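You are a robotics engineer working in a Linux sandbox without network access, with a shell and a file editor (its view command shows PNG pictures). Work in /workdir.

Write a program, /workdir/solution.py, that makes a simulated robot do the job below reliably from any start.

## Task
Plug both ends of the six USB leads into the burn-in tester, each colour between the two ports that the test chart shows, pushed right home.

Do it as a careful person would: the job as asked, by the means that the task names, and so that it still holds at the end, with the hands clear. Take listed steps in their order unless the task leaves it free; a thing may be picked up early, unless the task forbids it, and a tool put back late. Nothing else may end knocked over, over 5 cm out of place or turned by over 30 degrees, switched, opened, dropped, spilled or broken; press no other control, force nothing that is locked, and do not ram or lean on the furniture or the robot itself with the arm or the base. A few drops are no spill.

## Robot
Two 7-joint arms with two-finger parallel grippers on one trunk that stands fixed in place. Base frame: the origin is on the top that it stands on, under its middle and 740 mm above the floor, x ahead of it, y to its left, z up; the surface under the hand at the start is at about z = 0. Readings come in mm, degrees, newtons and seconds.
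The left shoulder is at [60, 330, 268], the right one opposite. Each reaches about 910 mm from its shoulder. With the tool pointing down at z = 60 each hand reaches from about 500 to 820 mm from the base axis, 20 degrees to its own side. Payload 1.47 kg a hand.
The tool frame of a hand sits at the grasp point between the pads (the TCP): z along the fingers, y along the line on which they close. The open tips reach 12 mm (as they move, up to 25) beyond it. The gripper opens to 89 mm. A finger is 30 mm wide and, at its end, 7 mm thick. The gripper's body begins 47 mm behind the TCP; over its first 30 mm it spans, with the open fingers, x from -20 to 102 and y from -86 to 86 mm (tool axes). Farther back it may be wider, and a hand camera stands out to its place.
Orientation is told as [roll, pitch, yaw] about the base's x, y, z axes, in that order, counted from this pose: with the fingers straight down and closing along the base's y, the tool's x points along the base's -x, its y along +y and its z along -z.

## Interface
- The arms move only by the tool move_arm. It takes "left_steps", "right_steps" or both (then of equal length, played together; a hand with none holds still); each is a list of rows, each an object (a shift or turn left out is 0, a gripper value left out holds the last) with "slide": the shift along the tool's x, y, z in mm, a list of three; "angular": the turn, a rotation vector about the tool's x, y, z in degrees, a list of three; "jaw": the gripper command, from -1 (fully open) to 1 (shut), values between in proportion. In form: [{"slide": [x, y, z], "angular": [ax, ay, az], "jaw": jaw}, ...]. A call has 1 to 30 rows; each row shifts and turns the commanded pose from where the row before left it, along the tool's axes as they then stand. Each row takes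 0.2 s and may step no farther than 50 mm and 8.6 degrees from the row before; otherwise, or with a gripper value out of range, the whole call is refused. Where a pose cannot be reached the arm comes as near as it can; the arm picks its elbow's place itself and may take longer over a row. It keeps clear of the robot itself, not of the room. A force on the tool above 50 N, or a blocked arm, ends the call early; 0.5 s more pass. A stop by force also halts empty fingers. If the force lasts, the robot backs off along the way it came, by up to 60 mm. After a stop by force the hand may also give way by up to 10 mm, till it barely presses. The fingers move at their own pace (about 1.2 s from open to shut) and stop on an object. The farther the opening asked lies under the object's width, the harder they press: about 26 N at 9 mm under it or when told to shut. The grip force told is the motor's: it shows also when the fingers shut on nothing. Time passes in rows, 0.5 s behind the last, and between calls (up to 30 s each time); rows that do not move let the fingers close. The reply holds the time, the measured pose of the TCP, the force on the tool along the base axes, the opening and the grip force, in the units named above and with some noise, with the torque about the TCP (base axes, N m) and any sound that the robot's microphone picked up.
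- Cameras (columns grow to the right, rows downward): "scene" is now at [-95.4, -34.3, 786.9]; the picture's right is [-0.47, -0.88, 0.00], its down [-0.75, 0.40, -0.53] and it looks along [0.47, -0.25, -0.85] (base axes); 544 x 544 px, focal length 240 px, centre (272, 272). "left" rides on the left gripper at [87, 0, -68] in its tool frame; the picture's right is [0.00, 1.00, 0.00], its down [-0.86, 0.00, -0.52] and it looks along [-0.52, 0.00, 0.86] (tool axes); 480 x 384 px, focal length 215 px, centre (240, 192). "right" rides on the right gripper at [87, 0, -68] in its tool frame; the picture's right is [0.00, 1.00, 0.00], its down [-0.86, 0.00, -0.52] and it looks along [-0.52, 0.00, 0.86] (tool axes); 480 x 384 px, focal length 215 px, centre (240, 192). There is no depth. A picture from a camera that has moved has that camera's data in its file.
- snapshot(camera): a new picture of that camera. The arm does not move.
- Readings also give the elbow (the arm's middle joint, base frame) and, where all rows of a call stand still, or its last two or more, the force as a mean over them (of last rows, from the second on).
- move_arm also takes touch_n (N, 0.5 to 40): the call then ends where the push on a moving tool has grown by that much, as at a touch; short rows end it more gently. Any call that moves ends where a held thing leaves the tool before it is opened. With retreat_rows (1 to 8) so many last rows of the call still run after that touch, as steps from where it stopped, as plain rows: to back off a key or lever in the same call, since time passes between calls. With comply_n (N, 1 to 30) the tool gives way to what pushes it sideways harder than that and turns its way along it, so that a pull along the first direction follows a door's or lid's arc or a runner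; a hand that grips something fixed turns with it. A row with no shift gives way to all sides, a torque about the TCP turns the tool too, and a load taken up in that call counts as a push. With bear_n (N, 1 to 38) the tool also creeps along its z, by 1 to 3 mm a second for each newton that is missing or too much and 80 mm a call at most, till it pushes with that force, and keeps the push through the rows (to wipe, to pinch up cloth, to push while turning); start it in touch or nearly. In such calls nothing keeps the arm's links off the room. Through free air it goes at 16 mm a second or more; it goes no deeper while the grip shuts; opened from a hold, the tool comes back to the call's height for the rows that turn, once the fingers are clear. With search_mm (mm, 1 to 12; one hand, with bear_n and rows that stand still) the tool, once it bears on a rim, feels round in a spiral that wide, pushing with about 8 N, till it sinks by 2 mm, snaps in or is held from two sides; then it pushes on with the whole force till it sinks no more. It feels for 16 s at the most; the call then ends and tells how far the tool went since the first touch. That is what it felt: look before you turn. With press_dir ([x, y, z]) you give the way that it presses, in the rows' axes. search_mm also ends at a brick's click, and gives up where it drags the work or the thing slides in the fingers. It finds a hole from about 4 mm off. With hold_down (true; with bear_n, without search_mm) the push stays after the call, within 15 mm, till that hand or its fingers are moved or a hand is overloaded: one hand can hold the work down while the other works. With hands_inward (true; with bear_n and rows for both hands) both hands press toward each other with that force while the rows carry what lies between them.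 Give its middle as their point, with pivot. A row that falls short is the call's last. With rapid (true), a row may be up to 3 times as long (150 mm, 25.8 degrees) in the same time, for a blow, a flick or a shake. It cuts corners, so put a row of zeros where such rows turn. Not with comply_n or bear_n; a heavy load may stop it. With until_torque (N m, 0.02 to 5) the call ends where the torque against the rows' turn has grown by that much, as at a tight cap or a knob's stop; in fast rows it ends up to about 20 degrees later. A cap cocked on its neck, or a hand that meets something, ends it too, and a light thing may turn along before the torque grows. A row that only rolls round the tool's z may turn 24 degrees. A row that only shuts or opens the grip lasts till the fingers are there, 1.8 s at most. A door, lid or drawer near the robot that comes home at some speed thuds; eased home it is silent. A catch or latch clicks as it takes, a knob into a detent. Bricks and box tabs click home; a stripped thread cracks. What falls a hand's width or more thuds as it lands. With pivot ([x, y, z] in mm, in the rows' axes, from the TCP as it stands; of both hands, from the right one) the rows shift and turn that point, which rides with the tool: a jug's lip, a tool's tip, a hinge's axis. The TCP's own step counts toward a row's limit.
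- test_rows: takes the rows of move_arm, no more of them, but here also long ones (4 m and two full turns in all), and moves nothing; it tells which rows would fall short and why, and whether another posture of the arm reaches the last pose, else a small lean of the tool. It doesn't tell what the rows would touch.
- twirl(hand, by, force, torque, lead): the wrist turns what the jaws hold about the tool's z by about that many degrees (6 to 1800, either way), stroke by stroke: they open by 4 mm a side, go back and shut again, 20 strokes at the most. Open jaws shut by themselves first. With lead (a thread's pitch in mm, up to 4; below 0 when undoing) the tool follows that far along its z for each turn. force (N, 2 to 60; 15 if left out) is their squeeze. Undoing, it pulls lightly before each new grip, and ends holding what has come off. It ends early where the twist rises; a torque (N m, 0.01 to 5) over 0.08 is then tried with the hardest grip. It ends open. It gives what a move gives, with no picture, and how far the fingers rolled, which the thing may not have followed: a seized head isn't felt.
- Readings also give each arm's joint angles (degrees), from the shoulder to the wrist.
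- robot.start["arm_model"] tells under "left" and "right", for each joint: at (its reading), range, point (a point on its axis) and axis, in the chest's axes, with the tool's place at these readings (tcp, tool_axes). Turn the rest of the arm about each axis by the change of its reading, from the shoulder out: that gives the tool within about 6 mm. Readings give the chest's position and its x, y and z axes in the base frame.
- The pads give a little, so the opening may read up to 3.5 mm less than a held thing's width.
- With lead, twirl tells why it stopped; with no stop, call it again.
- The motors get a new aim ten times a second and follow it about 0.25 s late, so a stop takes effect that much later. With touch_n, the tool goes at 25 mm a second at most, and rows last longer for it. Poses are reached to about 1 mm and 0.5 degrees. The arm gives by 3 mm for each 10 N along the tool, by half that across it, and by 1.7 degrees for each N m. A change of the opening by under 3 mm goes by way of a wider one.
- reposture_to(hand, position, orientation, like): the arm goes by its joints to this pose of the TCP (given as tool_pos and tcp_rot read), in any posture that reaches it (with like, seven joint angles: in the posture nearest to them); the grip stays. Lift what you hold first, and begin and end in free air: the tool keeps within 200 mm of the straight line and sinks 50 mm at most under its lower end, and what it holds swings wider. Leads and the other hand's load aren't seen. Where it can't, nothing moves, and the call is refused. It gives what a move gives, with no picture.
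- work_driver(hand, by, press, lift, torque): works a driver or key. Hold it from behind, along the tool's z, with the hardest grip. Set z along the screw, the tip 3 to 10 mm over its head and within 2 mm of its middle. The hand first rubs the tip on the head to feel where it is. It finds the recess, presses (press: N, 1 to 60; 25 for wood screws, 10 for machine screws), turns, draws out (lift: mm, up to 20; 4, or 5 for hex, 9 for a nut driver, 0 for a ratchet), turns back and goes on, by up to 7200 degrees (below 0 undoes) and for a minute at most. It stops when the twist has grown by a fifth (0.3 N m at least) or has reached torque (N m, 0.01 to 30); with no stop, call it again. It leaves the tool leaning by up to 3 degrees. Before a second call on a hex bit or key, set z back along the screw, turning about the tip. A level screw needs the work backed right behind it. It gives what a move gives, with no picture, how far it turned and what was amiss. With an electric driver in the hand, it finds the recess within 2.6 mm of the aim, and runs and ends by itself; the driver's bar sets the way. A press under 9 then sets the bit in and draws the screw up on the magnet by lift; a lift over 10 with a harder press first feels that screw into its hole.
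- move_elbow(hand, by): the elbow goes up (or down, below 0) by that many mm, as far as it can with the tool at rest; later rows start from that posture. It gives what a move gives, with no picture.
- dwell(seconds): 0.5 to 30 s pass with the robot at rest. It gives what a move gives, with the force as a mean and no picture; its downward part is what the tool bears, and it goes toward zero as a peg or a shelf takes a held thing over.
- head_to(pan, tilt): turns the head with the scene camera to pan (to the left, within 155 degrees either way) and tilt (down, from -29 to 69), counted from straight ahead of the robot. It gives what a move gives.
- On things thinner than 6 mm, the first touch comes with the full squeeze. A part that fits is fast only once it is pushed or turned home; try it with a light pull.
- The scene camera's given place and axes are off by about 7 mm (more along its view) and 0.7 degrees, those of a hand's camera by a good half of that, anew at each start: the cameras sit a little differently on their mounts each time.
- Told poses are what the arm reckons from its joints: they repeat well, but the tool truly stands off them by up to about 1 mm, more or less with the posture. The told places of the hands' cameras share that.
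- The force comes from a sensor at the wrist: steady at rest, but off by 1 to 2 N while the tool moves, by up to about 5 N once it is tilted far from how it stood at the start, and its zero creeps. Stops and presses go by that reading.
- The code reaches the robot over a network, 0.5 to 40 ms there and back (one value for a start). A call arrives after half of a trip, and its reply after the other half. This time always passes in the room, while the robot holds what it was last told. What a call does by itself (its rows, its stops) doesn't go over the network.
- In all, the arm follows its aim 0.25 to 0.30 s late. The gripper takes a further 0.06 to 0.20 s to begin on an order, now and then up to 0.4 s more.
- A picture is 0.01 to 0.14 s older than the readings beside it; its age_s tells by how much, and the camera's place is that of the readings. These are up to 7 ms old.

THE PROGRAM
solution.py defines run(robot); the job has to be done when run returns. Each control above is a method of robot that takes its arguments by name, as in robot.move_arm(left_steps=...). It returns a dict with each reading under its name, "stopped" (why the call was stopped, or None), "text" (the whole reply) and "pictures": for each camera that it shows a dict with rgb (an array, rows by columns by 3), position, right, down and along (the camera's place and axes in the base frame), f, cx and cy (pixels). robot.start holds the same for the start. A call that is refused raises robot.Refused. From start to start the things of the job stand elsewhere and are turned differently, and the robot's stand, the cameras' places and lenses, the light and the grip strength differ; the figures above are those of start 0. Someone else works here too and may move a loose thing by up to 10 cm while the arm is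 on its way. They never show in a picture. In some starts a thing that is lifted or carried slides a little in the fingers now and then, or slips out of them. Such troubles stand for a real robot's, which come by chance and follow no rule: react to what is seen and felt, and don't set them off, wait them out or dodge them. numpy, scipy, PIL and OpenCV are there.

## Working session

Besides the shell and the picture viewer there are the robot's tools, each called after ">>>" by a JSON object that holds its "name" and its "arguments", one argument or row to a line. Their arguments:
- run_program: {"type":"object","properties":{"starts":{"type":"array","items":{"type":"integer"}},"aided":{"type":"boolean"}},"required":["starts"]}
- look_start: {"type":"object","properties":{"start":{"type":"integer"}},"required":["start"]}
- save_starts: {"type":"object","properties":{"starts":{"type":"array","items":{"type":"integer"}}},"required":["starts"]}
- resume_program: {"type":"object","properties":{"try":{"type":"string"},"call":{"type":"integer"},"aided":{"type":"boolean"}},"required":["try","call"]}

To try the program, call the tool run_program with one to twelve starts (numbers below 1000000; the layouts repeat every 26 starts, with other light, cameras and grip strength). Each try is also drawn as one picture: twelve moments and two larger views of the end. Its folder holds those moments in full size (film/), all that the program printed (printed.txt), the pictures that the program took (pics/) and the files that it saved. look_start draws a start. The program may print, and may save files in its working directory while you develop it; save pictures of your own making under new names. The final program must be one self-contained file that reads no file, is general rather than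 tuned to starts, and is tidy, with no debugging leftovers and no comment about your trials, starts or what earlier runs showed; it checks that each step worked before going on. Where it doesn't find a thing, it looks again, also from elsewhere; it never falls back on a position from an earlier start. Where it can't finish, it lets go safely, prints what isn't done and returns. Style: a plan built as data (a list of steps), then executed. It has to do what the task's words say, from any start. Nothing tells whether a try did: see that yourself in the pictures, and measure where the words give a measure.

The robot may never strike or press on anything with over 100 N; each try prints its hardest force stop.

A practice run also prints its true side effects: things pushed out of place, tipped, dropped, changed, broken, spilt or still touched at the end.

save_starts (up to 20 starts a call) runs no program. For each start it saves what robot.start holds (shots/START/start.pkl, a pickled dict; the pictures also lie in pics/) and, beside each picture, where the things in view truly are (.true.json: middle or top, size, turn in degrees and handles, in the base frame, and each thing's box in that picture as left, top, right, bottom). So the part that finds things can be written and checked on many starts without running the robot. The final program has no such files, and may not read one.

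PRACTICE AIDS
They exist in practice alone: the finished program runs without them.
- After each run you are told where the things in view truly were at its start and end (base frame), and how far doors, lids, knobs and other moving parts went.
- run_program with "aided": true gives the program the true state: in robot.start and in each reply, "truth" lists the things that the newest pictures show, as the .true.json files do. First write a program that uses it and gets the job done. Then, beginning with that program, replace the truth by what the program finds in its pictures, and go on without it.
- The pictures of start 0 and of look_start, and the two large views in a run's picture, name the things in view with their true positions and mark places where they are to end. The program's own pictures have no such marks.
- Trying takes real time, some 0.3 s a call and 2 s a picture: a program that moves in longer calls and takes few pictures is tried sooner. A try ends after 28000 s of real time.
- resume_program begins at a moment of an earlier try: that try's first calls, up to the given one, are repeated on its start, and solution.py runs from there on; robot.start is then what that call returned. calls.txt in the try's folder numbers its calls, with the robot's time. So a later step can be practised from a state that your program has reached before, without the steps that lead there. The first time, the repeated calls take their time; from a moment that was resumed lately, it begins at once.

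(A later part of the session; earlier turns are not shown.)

View /workdir/tmp/a.png

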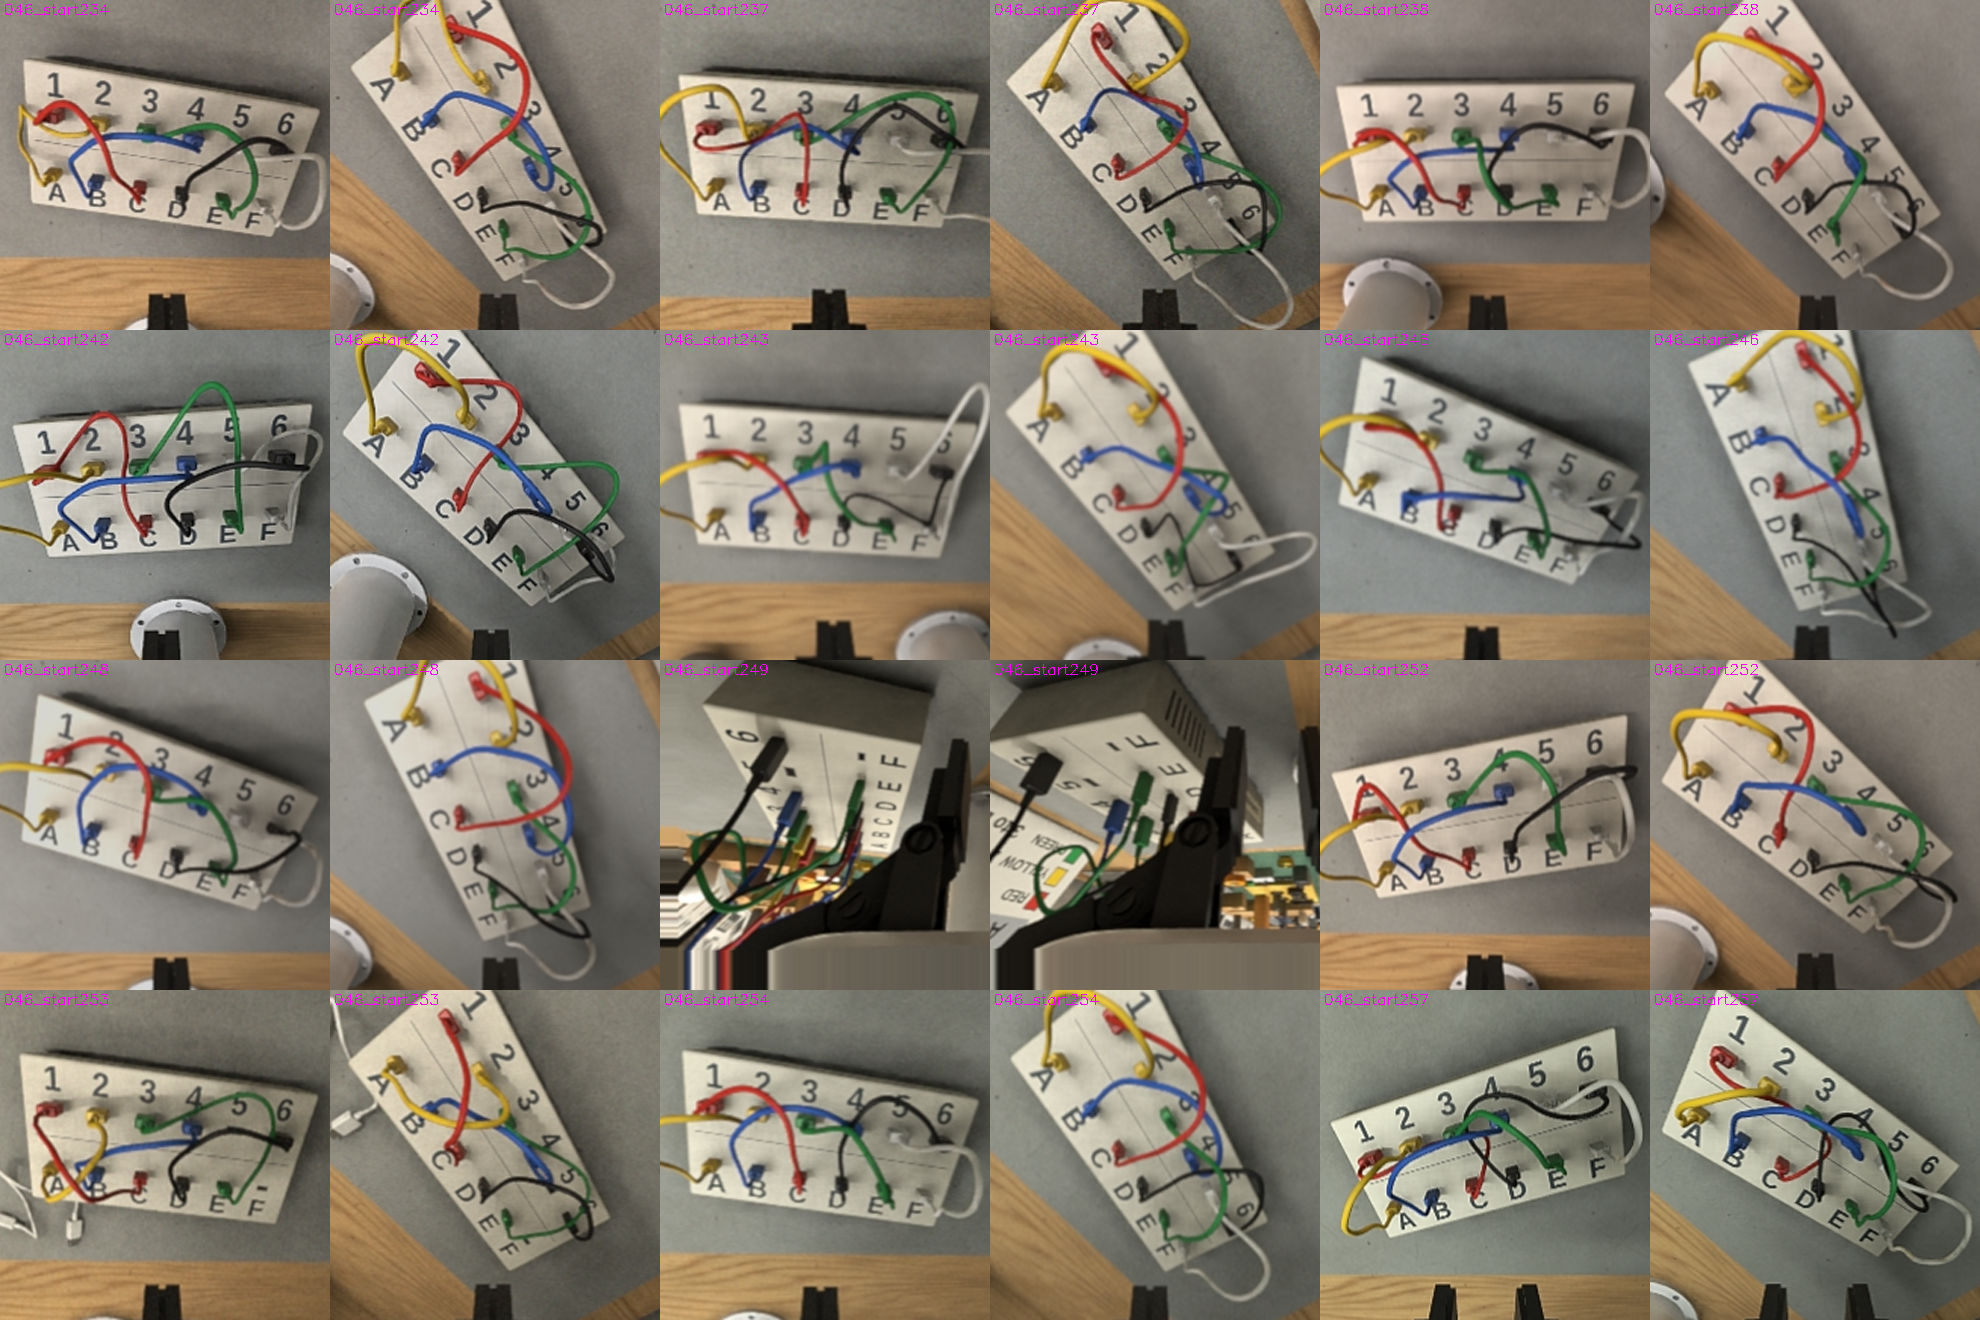

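```bash
cd /workdir && cat src/p8c_plugging.py
```

```text
# ---------------------------------------------------------------- plugging a lead in
# A lying plug cannot be gripped so that it could be pushed down into a port. So the left hand holds the lead up by
# its slim plug, and the right hand takes first the hanging wide plug and then the slim one from behind.

LOW_CORNER = np.array([-FINGER_HALF_WIDTH, 0.0, FINGER_REACH])    # of the fingers, in the tool frame
CARRY_HEIGHT = 480.0    # of the TCP, with a hanging lead clear of the plugged ones
LEEWAYS = (0, 55, -35)  # how much farther ahead the left hand stands in each attempt, if the right arm has found no room


def rear_grip(angle, free):
    """The tool in a plug's frame, holding it from behind at an angle and leaving so much of the body's front free."""
    axes = hand_axes(0, 90 - angle)
    back = free + 2 * FINGER_HALF_WIDTH * np.sin(np.radians(angle))
    return Pose((-back, 0, np.interp(angle, (0, 20), (-13, -7))) - axes @ LOW_CORNER, axes)


def steep_grips(free):
    """Grips from behind, nearly in line with the plug, with the hand's camera on either side."""
    for angle, camera_inward in ((15, 1), (5, 1), (-5, 1), (-15, 1), (5, 0), (-5, 0), (-15, 0), (-25, 1), (-25, 0)):
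        yield Pose(R=turn(X, 180 * (angle < 0))) @ rear_grip(abs(angle), free) @ Pose(R=turn(Z, 180 * (camera_inward != (angle < 0))))


def port_pose(tester, kind, column):
    """The pose of a plug that sits home in a port, its z toward the tester's nearer side."""
    outward = np.sign(kind.row) * Y
    return tester @ Pose((PORT_COLUMNS[column], kind.row, 1.0), np.column_stack([-Z, np.cross(outward, -Z), outward]))


def squared(held, edgewise):
    """A plug's pose in the tool frame once the fingers have shut on it. They set right only a slight roll."""
    along = unit(held.R[:, 0] * (1, 0, 1))
    across = np.sign(held.R[1, 1]) * Y
    square = Pose(held.p * (1, 0, 1), np.column_stack([along, across, np.cross(along, across)]))
    roll = 90 if edgewise else np.degrees(np.arcsin(square.R[:, 2] @ held.R[:, 1]))
    return square @ Pose(R=turn(X, roll * (abs(roll) > 20)))


def way_to_port(port, grip, out):
    return [port.shifted(110 * Z + out * port.R[:, 2]) @ grip, port.shifted(35 * Z + out / 2 * port.R[:, 2]) @ grip]


def way_from_port(port, tool):
    clear = tool.shifted(-25 * tool.R[:, 2] + 10 * port.R[:, 2] + 10 * Z)
    return [clear, clear.shifted(150 * Z + 50 * port.R[:, 2] * (port.R[0, 2] > 0))]


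def with_cable(balls, foot, length, radius):
    """An arm's balls, and more for a cable that runs straight up from a point."""
    centres = foot + np.outer(np.arange(0, length, radius), Z)
    return np.r_[centres, balls[0]], np.r_[np.full(len(centres), radius), balls[1]]


class Plugging:
    """The work on one lead."""

    def __init__(self, bench, colour):
        self.bench, self.arm, self.left, self.room, self.colour = bench, bench.arm, bench.left, bench.room, colour
        self.gripped = None    # the kind of plug that the right hand has shut on
        self.held = None       # that plug's pose in the tool frame
        self.span = None       # the fingers' opening on it
        self.handover = None   # how the left hand got the lead
        self.seated = set()    # the kinds of plug that are home
        self.wanted_gap = -2   # between the lead and the tester
        self.picked_at = []    # where the hand has tried to pick the slim plug up
        self.attempt = 0       # of those with the lead in the left hand
        self.leeway = 0
        self.setbacks = 0

    @property
    def in_right_hand(self):
        return self.gripped is not None and abs(self.arm.opening - self.span) < 2

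    def port(self, kind, room=None):
        return port_pose((room or self.room).tester, kind, self.bench.columns[self.colour, kind])

    def port_place(self, kind):
        return PORT_COLUMNS[self.bench.columns[self.colour, kind]], kind.row

    def note_unplugged(self, *kinds):
        if len(self.seated) == 2:
            self.bench.loose.append(self.colour)
        for kind in kinds:
            self.seated.remove(kind)
            self.room.plugged.remove(self.port_place(kind))

    def note_setback(self, trouble):
        self.setbacks += 1
        self.attempt = (self.attempt + 1) % len(LEEWAYS) if self.left.holds else 0
        self.leeway = LEEWAYS[self.attempt] if isinstance(trouble, NoWay) else 0
        self.bench.stirred = set(self.bench.loose)
        if isinstance(trouble, Caught):
            self.wanted_gap = 10.0

    # ------------------------------------------------------------ the ways of the two hands

    def high_station(self, room):
        """Where the left hand holds the slim plug while the wide one hangs free."""
        return self.left.station(self.port(WIDE, room).out(-10 * Z), 435, 55, (630, 850)).shifted(self.leeway * X)

    def low_station(self, room):
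        """Where the left hand holds the slim plug while the wide one is in its port: never close by the right shoulder."""
        x, y, _ = self.port(WIDE, room).out(-50 * Z)
        return self.left.station(np.array([max(x, 265), y, 0]), 245, 55, (480, 900)).shifted(self.leeway * X)

    def high_room(self, room, plug=None):
        """The room with the lead hanging from the left hand."""
        station = self.high_station(room)
        return replace(room, other_arm=with_cable(self.left.shape(station), (plug or self.hanging(station)).p - 10 * Z, 160, 9))

    def low_room(self, room):
        """The room with the lead running from the wide port up to the left hand."""
        station = self.low_station(room)
        return replace(room, other_arm=with_cable(self.left.shape(station), self.hanging(station).p + 17 * Z, 230, 25))

    @staticmethod
    def hanging(station):
        """Where the wide plug is to be expected under the left hand."""
        behind = heading(-station.R[:, 0])
        return Pose(station.p + turn(Z, behind) @ (54, 6, -211), turn(Z, behind + 15) @ turn(Y, 90))

    def pick_ways(self, plug, room):
        others = self.bench.other_discs(self.colour)
        for opening, grip in product((OPEN, 18.0), upright_grips(plug)):
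            if finger_room(grip, opening, others) > 0 and (opening == OPEN or finger_room(grip, OPEN, others) <= 0):
                outward = np.clip(340 - norm((grip.p - self.arm.model.base)[:2]), 0, 100)
                lift = [grip.shifted(60 * Z), grip.shifted(220 * Z + outward * X)]
                yield Approach(lift[0], [([grip, *lift], room)], (grip, opening, lift))

    def give_ways(self):
        places = (self.port(WIDE).p, self.room.tester.p, *(np.array([x, self.bench.mat[1] + y, 0]) for x in (380, 300) for y in (0, 100)))
        for place, dip, twist in product(places, (30, 10), (0, 180)):
            station = self.left.station(place, 440, dip)
            grip = station @ Pose(R=turn(X, twist)) @ self.held.inverse()
            if grip.R[:, 2] @ station.R @ (0, 1, 1) < 0.1:
                away = [grip.shifted(-40 * grip.R[:, 2] - back * station.R[:, 0] * (1, 1, 0)) for back in (0, 90)]
                room = replace(self.room, other_arm=self.left.shape(*self.left.way_in(station)))
                yield Approach(away[0], [([grip, *away], room)], (station, grip, away), CARRY_HEIGHT)

    def wide_way(self, room, plug, angle, asides):
        """The approach for taking the hanging plug to its port, after looks from so far to its sides."""
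        high, low, port, grip = self.high_station(room), self.low_station(room), self.port(WIDE, room), rear_grip(angle, 2.5)
        looks = [plug @ Pose((0, y, 35)) @ grip for y in (*asides, 0)]
        down = [*way_to_port(port, grip, 40), port @ grip, *way_from_port(port, port @ grip)]
        return Approach(looks[0], [([*looks, plug @ grip], replace(room, other_arm=self.left.shape(high))),
                                   (down, replace(room, other_arm=self.left.shape(low)))], (plug, grip, looks), 200)

    def looking_ways(self, room):
        for angle, aside in product((30, 24), (65, 45)):
            yield self.wide_way(room, self.hanging(self.high_station(room)), angle, (aside, -aside))

    def taking_ways(self, plug):
        for twist, angle in product((0, 180, 8, -8, 172, -172, 15, -15, 165, -165), (30, 24, 38)):
            yield self.wide_way(self.room, plug @ Pose(R=turn(X, twist)), angle, ())

    def back_ways(self, room):
        station, port = self.low_station(room), self.port(SLIM, room)
        for grip in steep_grips(7.5):
            down = [*way_to_port(port, grip, 18), port @ grip, *way_from_port(port, port @ grip)]
            yield Approach((station @ grip).shifted(30 * station.R[:, 2] + 40 * Z),
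                           [([station @ grip], replace(room, other_arm=self.left.shape(*self.left.way_in(station)))),
                            (down, replace(room, other_arm=None))], grip, 370)

    def unplug_ways(self, room, kind):
        port, room = self.port(kind, room), replace(room, plugged=[place for place in room.plugged if place != self.port_place(kind)])
        for grip in [rear_grip(30, 4), rear_grip(24, 4), *steep_grips(6)]:
            way = [*way_from_port(port, port @ grip)[::-1], port @ grip]
            yield Approach(way[0], [(way, room), ([way[-1].shifted(250 * Z)], replace(room, other_arm=None))], way)

    def laying_ways(self):
        """The approaches for laying the lead out on a lane of the mat, the clearest first, with the slim plug toward the robot."""
        trail, others, ways = (1 if self.gripped is SLIM else -1) * X, self.bench.other_discs(self.colour)[:, :3], []
        lanes = [self.bench.mat + y * Y + np.outer(np.arange(first, first + 201, 10), trail) for first in (-100, -60, -20) for y in range(-230, 231, 20)]
        lanes.sort(key=lambda lane: -min(self.room.distance(lane).min() / 2, cdist(lane, others).min(), 25))
        for lane, lean, facing in product(lanes, (0, -20), (0, 180)):
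            tool = Pose(R=hand_axes(facing, lean))
            plug = tool @ self.held
            if plug.R[:, 0] @ trail < 0.3:
                lowest = min(lowest_point(self.gripped, plug.p, plug.R), tool.out([LOW_CORNER, LOW_CORNER * (-1, 1, 1)])[:, 2].min())
                ways.append([tool.shifted(lane[0] + along * trail + (up - lowest) * Z) for along, up in ((170, 310), (170, 220), (60, 140), (0, 4))])
        for way, margin in zip(ways, self.arm.model.reaches([way[-1] for way in ways], self.room, OPEN)):
            if margin > 3:
                yield Approach(way[0], [([*way, way[-1].shifted(90 * Z)], self.room)], way, CARRY_HEIGHT)

    def ports_in_reach(self, room):
        """Whether the arm can plug the lead in or, with one end in already, get that out again."""
        if self.seated:
            return self.arm.could_enter(self.unplug_ways(room, *self.seated), room, least=2.5)
        return (self.arm.could_enter(self.back_ways(room), self.low_room(room))
                and self.arm.could_enter(self.looking_ways(room), self.high_room(room)))

    def gap_to(self, tester):
        return np.inf if self.seated else self.bench.lead(self.colour).gap_to(tester)

    def tester_places(self):
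        """Poses of the tester that leave the lead uncovered and stand on no plug, the best first."""
        bench, tester, bare, found = self.bench, self.room.tester, replace(self.room, tester=None), []
        rim = grid(np.linspace(-120, 120, 9), (-60, 60), -25).reshape(-1, 3)
        for along, ahead in product(range(-330, 331, 15), range(-45, 106, 15)):
            place = tester.shifted(along * tester.R[:, 0] * (1, 1, 0) + ahead * X)
            clear = min(bare.distance(place.out(rim)).min(), norm(place.out(rim) - self.arm.model.base).min() - 70)
            gaps = np.array([self.gap_to(place), plug_gap(bench, place)])
            if clear > 20 and (gaps > np.array([self.wanted_gap + 15, 28]) - 12 * (self.setbacks > 3)).all():
                covered, lifted = sum(other.gap_to(place) < 10 for other in bench.leads.values()), passes_plugs(bench, place)
                if not lifted or self.setbacks > 1:
                    found.append((np.hypot(along, 1.5 * ahead) + 2 * np.maximum(45 - gaps, 0).sum() + 50 * covered + 400 * lifted, place))
        return [place for _, place in sorted(found, key=lambda pair: pair[0])]

    def tester_goal(self):
        """Where to take the tester next: to a good place, or else a part of the way there."""
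        tester, places, serves = self.room.tester, [], cache(lambda place: self.ports_in_reach(replace(self.room, tester=place)))
        for place in self.tester_places():
            if all(norm(place.p - other.p) > 20 for other in (tester, *places)):
                places.append(place)
        for (part, least), place in product(((1, 6), (1, 2.5), (0.5, 2.5), (0.25, 2.5))[:2 + self.setbacks], places):
            goal = tester.part_way(place, part)
            if serves(place) and self.arm.could_enter(slide_ways(self.bench, goal), self.room, 0, least):
                return goal
        raise NoWay("there is no place for the tester")

    # ------------------------------------------------------------ the steps

    def make_way(self):
        """Moves the tester if it stands on the lead, or where the arm cannot serve the lead's ports."""
        for _ in range(4):
            if not self.seated:
                self.bench.lead(self.colour)
            if self.gap_to(self.room.tester) > self.wanted_gap and self.ports_in_reach(self.room):
                return
            move_tester(self.bench, self.tester_goal())
        raise Trouble("the tester is still in the way")

    def bring_within_reach(self):
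        failed = []
        for _ in range(6):
            lead = self.bench.lead(self.colour)
            tries = sum(norm(place - lead.path[0]) < 15 for place in self.picked_at)
            if tries < 2 and self.arm.could_enter(self.pick_ways(lead.plug(SLIM), self.room), self.room):
                return
            failed.append(lead.path[0])
            self.picked_at = []
            drag(self.bench, self.colour, failed)
        raise Trouble("the slim plug stays out of reach")

    def shut_on(self, kind, plug, any_roll=False):
        opening, (_, width, thickness) = self.arm.grip(0), kind.body
        if not (thickness - 0.8 if any_roll else width - 2) < opening < width + 2.5:
            raise Trouble(f"the fingers missed the {kind.name} plug")
        self.gripped, self.span, self.held = kind, opening, squared(self.arm.pose.inverse() @ plug, opening < thickness + 2)

    def check_hold(self):
        if not self.in_right_hand:
            raise Trouble(f"the {self.gripped.name} plug slipped out")

    def release(self, opening):
        self.arm.grip(opening)
        self.gripped = None

    def pick_up(self):
        bench, arm, lead = self.bench, self.arm, self.bench.lead(self.colour)
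        arm.grip(OPEN)
        plug = bench.locate_slim(self.colour)
        self.picked_at.append(lead.path[0])
        grip, opening, lift = arm.enter(self.pick_ways(plug, self.room))
        arm.grip(opening)
        set_down_fingers(arm, grip)
        self.shut_on(SLIM, plug, any_roll=True)
        if arm.move(*lift, mm=10, touch=6):
            arm.move(grip.shifted(3 * Z), mm=15)
            self.release(OPEN)
            raise Caught("the lead is caught")
        del bench.leads[self.colour]
        bench.stirred |= {colour for colour, other in bench.leads.items() if cdist(lead.path, other.path).min() < 25}

    def give_to_left(self):
        arm, left = self.arm, self.left
        arm.rise(CARRY_HEIGHT)
        station, grip, away = self.handover = arm.enter(self.give_ways())
        arm.move(grip, settle=1)
        self.check_hold()
        left.come(station)
        left.grip(0)
        if not left.holds:
            raise Trouble("the left hand missed the slim plug")
        self.release(28)
        arm.move(*away)

    def take_wide(self):
        bench, arm, left, station = self.bench, self.arm, self.left, self.high_station(self.room)
        arm.keep_clear(left.shape(left.aim, station))
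        left.move(station)
        self.room.other_arm = self.high_room(self.room).other_arm
        views = []
        for pose in arm.enter(self.looking_ways(self.room))[2]:
            arm.move(pose, settle=2)
            views.append(arm.look())
        plug, merit = bench.locate_hanging(self.colour, views, self.hanging(station))
        NOTE(self.colour, 'hang', round(merit, 2), ERR(self.colour, WIDE, plug), self.hanging(station).into(plug.p).round(), round(self.hanging(station).gap(plug)[1]))
        if merit < 0.22 - 0.03 * self.attempt:
            raise Trouble("the hanging plug is not to be seen")
        plumb = Pose(plug.out(-11.5 * X), turn(Z, heading(plug.R[:, 2])) @ turn(Y, 90)) @ Pose(11.5 * X)
        bench.track_tester(views, 8)
        self.room.other_arm = self.high_room(self.room, plumb).other_arm
        plug, grip, _ = arm.enter(self.taking_ways(plumb.part_way(plug, 0.5)))
        NOTE(self.colour, 'take', round(wrap(heading(plug.R[:, 2]) - heading(plumb.R[:, 2]))), round(np.degrees(np.arcsin(grip.R[0, 0]))))
        arm.move(plug @ grip, mm=10, settle=2)
        self.shut_on(WIDE, plug)

    def bring_wide_down(self):
        station = self.low_station(self.room)
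        self.left.move_with_right(station, way_to_port(self.port(WIDE), self.held.inverse(), 40))
        self.room.other_arm = self.left.shape(station)

    def take_slim(self):
        arm, left, station = self.arm, self.left, self.low_station(self.room)
        if left.aim.gap(station)[0] > 20:
            arm.keep_clear(left.shape(left.aim, station))
        left.move(station)
        self.room.other_arm = self.low_room(self.room).other_arm
        arm.grip(OPEN)
        grip = arm.enter(self.back_ways(self.room))
        arm.move(station @ grip, mm=10, settle=2)
        self.shut_on(SLIM, station)
        left.park()
        arm.move(*way_to_port(self.port(SLIM), self.held.inverse(), 18), mm=15, degrees=6)

    def grip_higher(self, kind):
        """Lets a plug straighten in its port, where it may have wedged short of home, and grips it anew."""
        plug = self.arm.pose @ self.held
        self.arm.grip(kind.body[1] + 6)
        self.arm.aim = self.arm.pose
        self.arm.shift(1.5 * Z)
        self.shut_on(kind, plug)

    def depth(self):
        """How far the held plug is in its port, if it has kept its place in the fingers."""
        return self.gripped.shell[0] - self.room.tester.into((self.arm.pose @ self.held).p)[2]

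    def work_wide_in(self, unloaded):
        """Seeks the port lightly, since a harder push on its rim would drag the tester about."""
        arm, rim = self.arm, min(self.depth(), 2)
        if arm.press(-Z, 3.5 + max(unloaded[2], 0), rows=3, search_mm=5) or self.depth() > rim + 2.5:
            arm.press(-Z, 22)
        if "snap" in arm.heard or self.depth() > WIDE.shell[0] - 3.5:
            arm.relax(unloaded)
            self.grip_higher(WIDE)
            arm.press(-Z, 25)

    def work_slim_in(self):
        arm = self.arm
        entered = self.depth() > 2.5 or arm.press(-Z, 12, rows=3, search_mm=5)
        if entered and "snap" not in arm.heard:
            arm.press(-Z, 22)
        if "snap" in arm.heard:
            arm.press(-Z, 18, rows=3)

    def push_home(self, kind):
        """A plug counts as home only once it has been heard to snap in."""
        arm, length = self.arm, kind.shell[0]

        def above(height, aside):
            return self.port(kind) @ Pose((-height, 0, aside)) @ self.held.inverse()

        for aside in (0, 0) if self.left.holds else (0, 0, 4, -4):
            arm.move(above(length + 4, aside), mm=12, settle=3)
            if self.bench.track_tester([arm.look()], 1.5):
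                arm.move(above(length + 4, aside), mm=12, settle=3)
            self.check_hold()
            unloaded, arm.heard = arm.force, ""
            NOTE(self.colour, 'held', ERR(self.colour, kind, arm.pose @ self.held))
            arm.move(above(length - 6, aside), mm=2, touch=4)
            first = self.depth()
            if kind is WIDE:
                self.work_wide_in(unloaded)
            else:
                self.work_slim_in()
            NOTE(self.colour, kind.name, '%.1f %.1f' % (first, self.depth()), [arm.heard], self.port(kind).into((arm.pose @ self.held).p)[1:])
            slipped = self.depth() > length + 4
            arm.relax(unloaded)
            if "snap" in arm.heard:
                break
            arm.shift(max(self.depth() + 4, 2) * Z, mm=5)
            if slipped:
                raise Trouble(f"the {kind.name} plug turned in the fingers")
        else:
            raise Trouble(f"the {kind.name} plug does not go in")
        self.seated.add(kind)
        self.room.plugged.append(self.port_place(kind))
        if len(self.seated) == 2:
            self.bench.loose.remove(self.colour)
        self.release(kind.body[1] + 9)
        arm.aim = arm.pose
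        arm.move(*way_from_port(self.port(kind), arm.aim), mm=20, settle=2)
        arm.aim = arm.pose

    # ------------------------------------------------------------ the steps after a mishap

    def back_out(self):
        self.gripped = None
        self.arm.back_out()

    def take_back(self):
        """Undoes the handover."""
        arm, left, (station, grip, away) = self.arm, self.left, self.handover
        arm.keep_clear(left.shape(left.aim, station))
        left.move(station)
        self.room.other_arm = left.shape(station)
        arm.go(away[1], ([away[0], grip], replace(self.room, other_arm=left.shape(*left.way_in(station)))), height=370)
        arm.move(away[0], grip, mm=15, settle=2)
        self.shut_on(SLIM, station, any_roll=True)

    def unplug(self, kind):
        arm = self.arm
        arm.grip(kind.body[1] + 9)
        if arm.move(*arm.enter(self.unplug_ways(self.room, kind)), mm=10, touch=6):
            raise Trouble("the hand met something on its way to the plug")
        self.note_unplugged(kind)
        self.shut_on(kind, self.port(kind))
        arm.shift(22 * Z, mm=2)
        if self.left.holds:
            self.left.move_with_right(self.left.aim.shifted(175 * Z), [arm.aim.shifted(140 * Z)])
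            self.room.other_arm = self.left.shape(self.left.aim)
        elif arm.shift(230 * Z, mm=10, touch=7):
            self.release(OPEN)
            raise Trouble("the lead is caught among the others")

    def lay_down(self):
        arm = self.arm
        arm.rise(CARRY_HEIGHT)
        *way, last = arm.enter(self.laying_ways())
        arm.move(*way, last.shifted(25 * Z), mm=15)
        arm.move(last, mm=5, touch=4)
        self.release(OPEN + 6)
        arm.shift(90 * Z, mm=20)

    def lay_down_with_left(self):
        left = self.left
        spots = (self.bench.mat + grid((-80, 0, 80), (0, 70, 140), 18)).reshape(-1, 3)
        merits = np.minimum(self.room.distance(spots), 720 - norm(spots - left.model.base))
        spot = Pose(spots[np.argmax(merits)] + FINGER_REACH * Z, hand_axes(0)) @ left.GRIP.inverse()
        self.arm.rise(FREE_HEIGHT)
        left.draw_in(0)
        self.arm.keep_clear(left.shape(*left.way_down(spot)))
        left.come_down(spot)
        left.grip(24)
```

```bash
cd /workdir && cat src/p9_plan.py src/p1_base.py
```

```text
# ---------------------------------------------------------------- the plan

MOST_SETBACKS = 9    # with one lead
MOST_MISHAPS = 30    # in all


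@dataclass
class Step:
    text: str
    action: object
    arguments: tuple = ()
    work: Plugging = None    # the work that it is part of


def steps_of(work, *steps):
    return [Step(f"{work.colour} lead: {text}", *rest, work=work) for text, *rest in steps]


def survey_steps(bench):
    return [Step("move the left arm aside", bench.left.get_ready),
            Step("find the tester", bench.find_tester),
            Step("measure the tester", bench.calibrate),
            Step("read the chart", bench.read_chart),
            Step("find the leads", bench.survey_leads)]


def fetch_steps(work):
    return steps_of(work, ("get the tester out of the way", work.make_way),
                    ("bring the slim plug within reach", work.bring_within_reach),
                    ("pick it up", work.pick_up),
                    ("give it to the left hand", work.give_to_left))


def wide_steps(work):
    return steps_of(work, ("take the hanging wide plug", work.take_wide),
                    ("bring the wide plug down", work.bring_wide_down),
                    ("push the wide plug home", work.push_home, (WIDE,)))


def slim_steps(work):
    return steps_of(work, ("take the slim plug back", work.take_slim),
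                    ("push the slim plug home", work.push_home, (SLIM,)))


def recovery_steps(work):
    """After a mishap: the steps that finish a lead which the left hand still holds, or else get it back on the bench."""
    left, hopeful = work.left, work.setbacks < MOST_SETBACKS
    draw_off, park, measure, reach, unplug, take_back, lay_down, let_go = steps_of(
        work, ("draw the right hand off", work.back_out),
        ("move the left arm aside", left.park),
        ("measure the tester", work.bench.check_tester),
        ("bring the tester within reach", work.make_way),
        ("unplug it", work.unplug, tuple(work.seated)),
        ("take it from the left hand", work.take_back),
        ("lay it down", work.lay_down),
        ("let go of it", work.lay_down_with_left))
    if left.holds and hopeful and work.attempt:
        return [draw_off, *([] if work.seated else wide_steps(work)), *slim_steps(work)]
    if left.holds and hopeful:
        return [draw_off, *([unplug, draw_off] if work.seated else []), take_back, park, lay_down, measure]
    if left.holds and not work.seated:
        return [draw_off, let_go, park, measure]
    if hopeful and len(work.seated) == 1:
        return [draw_off, park, measure, reach, unplug, lay_down, measure]
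    if work.in_right_hand and not work.seated:
        return [park, lay_down, measure]
    return [draw_off, park, measure]


def lead_order(bench, works):
    """The loose leads: the uncovered and the upper ones first, and from the tester outward."""
    waiting, order = [colour for colour in bench.loose if works[colour].setbacks < MOST_SETBACKS], []

    def rank(colour):
        lead = bench.leads.get(colour)
        if lead is None:
            return works[colour].setbacks // 2, 2, 0, 0
        others = [bench.leads[other] for other in waiting if other != colour and other in bench.leads]
        hemmed_in = any(finger_room(upright_grips(lead.plug(SLIM))[0], 18, other.discs()) <= 0 for other in others)
        gap, along = lead.gap_to(bench.room.tester), bench.room.tester.into(lead.path.mean(0))[0]
        covered = gap <= works[colour].wanted_gap
        return works[colour].setbacks // 2, covered, sum(lead.lies_under(other) for other in others) + 1.5 * hemmed_in, -along if covered else gap

    while waiting:
        order.append(min(waiting, key=rank))
        waiting.remove(order[-1])
    return order


def check_ports(bench, works):
    """Looks whether the ports that should be filled are so."""
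    views = bench.check_tester()
    empty = [tuple(place[:2]) for view in views for place in match_marks(view, bench.room.tester, 2)[0]]
    NOTE('empty', [place for place in empty if abs(place[1]) < 30])
    for work in works.values():
        missing = {kind for kind in work.seated if empty.count(work.port_place(kind)) > len(views) / 2}
        if missing:
            work.note_unplugged(*missing)
            raise Unplugged(work)


def job_steps(bench, works):
    steps = []
    for colour in lead_order(bench, works):
        steps += fetch_steps(works[colour]) + wide_steps(works[colour]) + slim_steps(works[colour])
    return steps + [Step("put the tester back", put_tester_back, (bench,)), Step("check the ports", check_ports, (bench, works))]


def execute(plan, robot):
    """Does the steps, taking each off the plan. Gives the one that could not be done and the reason, or None."""
    while plan:
        step = plan[0]
        TAG[0] = step.text
        try:
            step.action(*step.arguments)
        except (Trouble, robot.Refused, ValueError) as trouble:    # the last comes from a fit with too little to go on
            print(f"{step.text}: {trouble}"[:130], robot.n)
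            return step, trouble
        del plan[0]
    return None


def run(robot):
    robot = Spy(robot)
    bench = Bench(robot)
    works = {colour: Plugging(bench, colour) for colour in COLOURS}
    survey, recovery = survey_steps(bench), []
    if all(execute(survey, robot) for _ in range(3)):
        print("Not done: no lead is plugged in.")
        return
    for _ in range(MOST_MISHAPS):
        mishap = execute(recovery, robot) or execute(job_steps(bench, works), robot)
        if mishap is None:
            break
        step, trouble = mishap
        work = trouble.work if isinstance(trouble, Unplugged) else step.work
        if work:
            work.note_setback(trouble)
        recovery = recovery_steps(work) if work else [Step("measure the tester", bench.check_tester)]
    for colour in bench.loose:
        print(f"Not done: the {colour} lead is not plugged in at both ends.")
    if bench.home.gap(bench.room.tester)[0] > 40:
        print("Not done: the tester is not back in its place.")
"""Plugs the six USB leads into the burn-in tester as the test chart shows.

The right arm does the work. Lengths are in mm, in the base frame unless said otherwise.
"""
from contextlib import suppress
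from copy import copy
from dataclasses import dataclass, field, replace
from functools import cache
from itertools import product

import cv2
import numpy as np
from scipy import ndimage, sparse
from scipy.optimize import least_squares, linear_sum_assignment
from scipy.sparse.csgraph import dijkstra
from scipy.spatial.distance import cdist
from scipy.spatial.transform import Rotation

cv2.setNumThreads(1)

X, Y, Z = np.eye(3)
COLOURS = ("red", "yellow", "green", "blue", "white", "black")


@dataclass(frozen=True)
class Kind:
    """One of a lead's two plugs, and the row of ports that takes it."""
    name: str
    body: tuple    # length, width, thickness of the moulding
    shell: tuple   # the same of the metal end
    row: float     # the row's place across the tester
    labels: str


WIDE = Kind("wide", (23.0, 16.0, 8.4), (12.0, 12.0, 4.5), 24.0, "123456")
SLIM = Kind("slim", (22.0, 12.3, 7.0), (7.0, 8.3, 2.6), -24.0, "ABCDEF")
CABLE_RADIUS = 2.0
TESTER_SIZE = np.array([240.0, 120.0, 50.0])
PORT_COLUMNS = np.arange(6) * 38.0 - 95.0
CHART_SIZE = (420.0, 305.0)
CHART_LEAN = 30.0
MAT_SIZE = np.array([340.0, 570.0])
FINGER_REACH = 25.7        # of the nearly shut fingers, beyond the TCP
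FINGER_HALF_WIDTH = 15.0
CAMERA_PLACE = np.array([86.3, 0.0, -66.4])    # in the tool frame
CAMERA_AXES = np.array([[0.0, -0.857, -0.515], [1.0, 0.0, 0.0], [0.0, -0.515, 0.857]])


class Trouble(Exception):
    """A step did not work out; the text says why."""


class NoWay(Trouble):
    """The arm has no room for a move, and has not begun it."""


class FellShort(Trouble):
    """The arm came only near to a pose, without touching anything."""


class Caught(Trouble):
    """A lead does not come along."""


class Unplugged(Trouble):
    """A plug is not in the port into which it was pushed."""

    def __init__(self, work):
        super().__init__(f"a {work.colour} plug is not in its port")
        self.work = work


# ---------------------------------------------------------------- geometry

def unit(v):
    v = np.asarray(v, float)
    return v / np.maximum(np.linalg.norm(v, axis=-1, keepdims=True), 1e-9)


def norm(v):
    return np.linalg.norm(v, axis=-1)


def turn(axis, degrees):
    return Rotation.from_rotvec(np.asarray(axis) * np.radians(degrees)).as_matrix()


def rotvec(matrix):
    return Rotation.from_matrix(matrix).as_rotvec()


def heading(v):
    return float(np.degrees(np.arctan2(v[1], v[0])))


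def toward(degrees):
    return np.array([np.cos(np.radians(degrees)), np.sin(np.radians(degrees)), 0.0])


def wrap(degrees):
    return (degrees + 180.0) % 360.0 - 180.0


def box_distance(points, low, high):
    """Signed distance from points to an axis-aligned box."""
    d = np.maximum(np.asarray(low) - points, points - np.asarray(high))
    return norm(np.maximum(d, 0)) + np.minimum(d.max(-1), 0)


class Pose:
    """A frame: its origin p and its axes, the columns of R."""

    def __init__(self, p=(0, 0, 0), R=np.eye(3)):
        self.p, self.R = np.array(p, float), np.array(R, float)

    def __matmul__(self, other):
        return Pose(self.out(other.p), self.R @ other.R)

    def out(self, points):
        return np.asarray(points, float) @ self.R.T + self.p

    def into(self, points):
        return (np.asarray(points, float) - self.p) @ self.R

    def inverse(self):
        return Pose(-self.p @ self.R, self.R.T)

    def shifted(self, by):
        return Pose(self.p + by, self.R)

    def nudged(self, six):
        """Shifted (mm) and turned (degrees) along its own axes."""
        return self @ Pose(six[:3], Rotation.from_rotvec(np.radians(six[3:])).as_matrix())

    def gap(self, other):
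        """Distance (mm) and angle (degrees) to another pose."""
        return float(norm(other.p - self.p)), float(np.degrees(norm(rotvec(self.R.T @ other.R))))

    def part_way(self, other, part):
        return Pose(self.p + part * (other.p - self.p), self.R @ Rotation.from_rotvec(part * rotvec(self.R.T @ other.R)).as_matrix())

    def steps_to(self, other, mm, degrees):
        """Evenly spaced poses on the straight way to another pose, ending with it."""
        far, angle = self.gap(other)
        count = max(1, int(np.ceil(max(far / mm, angle / degrees))))
        return [self.part_way(other, k / count) for k in range(1, count)] + [other]


def subdivide(start, waypoints, mm, degrees):
    poses = [start]
    for pose in waypoints:
        poses += poses[-1].steps_to(pose, mm, degrees)
    return poses[1:]


def hand_axes(facing, lean=0.0):
    """Tool axes with the camera's side, and the tips by `lean` degrees, toward the heading `facing`."""
    return turn(Z, facing) @ turn(Y, -lean) @ np.diag([1.0, -1.0, -1.0])


def sight(target, distance, facing, slant, aside=0.0):
    """A tool pose whose camera sees a target clear of the fingers, slanting from the vertical toward `facing`."""
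    axes = hand_axes(facing, slant + 15)
    return Pose(target - distance * hand_axes(facing, slant)[:, 2] + axes @ (aside * Y - CAMERA_PLACE), axes)


class View:
    """A picture with the pose of its camera (x right, y down, z along the sight)."""

    def __init__(self, picture, shift=np.zeros(3), mount=np.zeros(6)):
        self.rgb = np.asarray(picture["rgb"], np.float32)
        self.f, self.centre = picture["f"], np.array([picture["cx"], picture["cy"]]) - 0.5
        axes = np.column_stack([picture["right"], picture["down"], picture["along"]])
        self.told = Pose(picture["position"] + shift, Rotation.from_matrix(axes).as_matrix())
        self.pose = self.told.nudged(mount)
        self.free = np.ones(self.rgb.shape[:2], np.float32)    # 0 where the hand hides the scene

    def project(self, points):
        local = self.pose.into(points)
        return self.centre + self.f * local[..., :2] / np.maximum(local[..., 2:], 1.0)

    def ray(self, pixels):
        flat = (np.asarray(pixels, float) - self.centre) / self.f
        return unit(np.concatenate([flat, np.ones_like(flat[..., :1])], -1) @ self.pose.R.T)

    def sample(self, points, image=None):
        """The picture's (or a like-sized image's) values at a 2-D array of points."""
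        pixels = np.clip(self.project(points), -99, 9999).astype(np.float32)
        return cv2.remap(self.rgb if image is None else image, pixels, None, cv2.INTER_LINEAR)

    def shows(self, points):
        return self.sample(points, self.free) > 0.99


def grid(xs, ys, z=0.0):
    """Points laid out as an image: columns along xs, rows along ys."""
    x, y = np.meshgrid(xs, ys)
    return np.dstack([x, y, np.full_like(x, z, dtype=float)])
```

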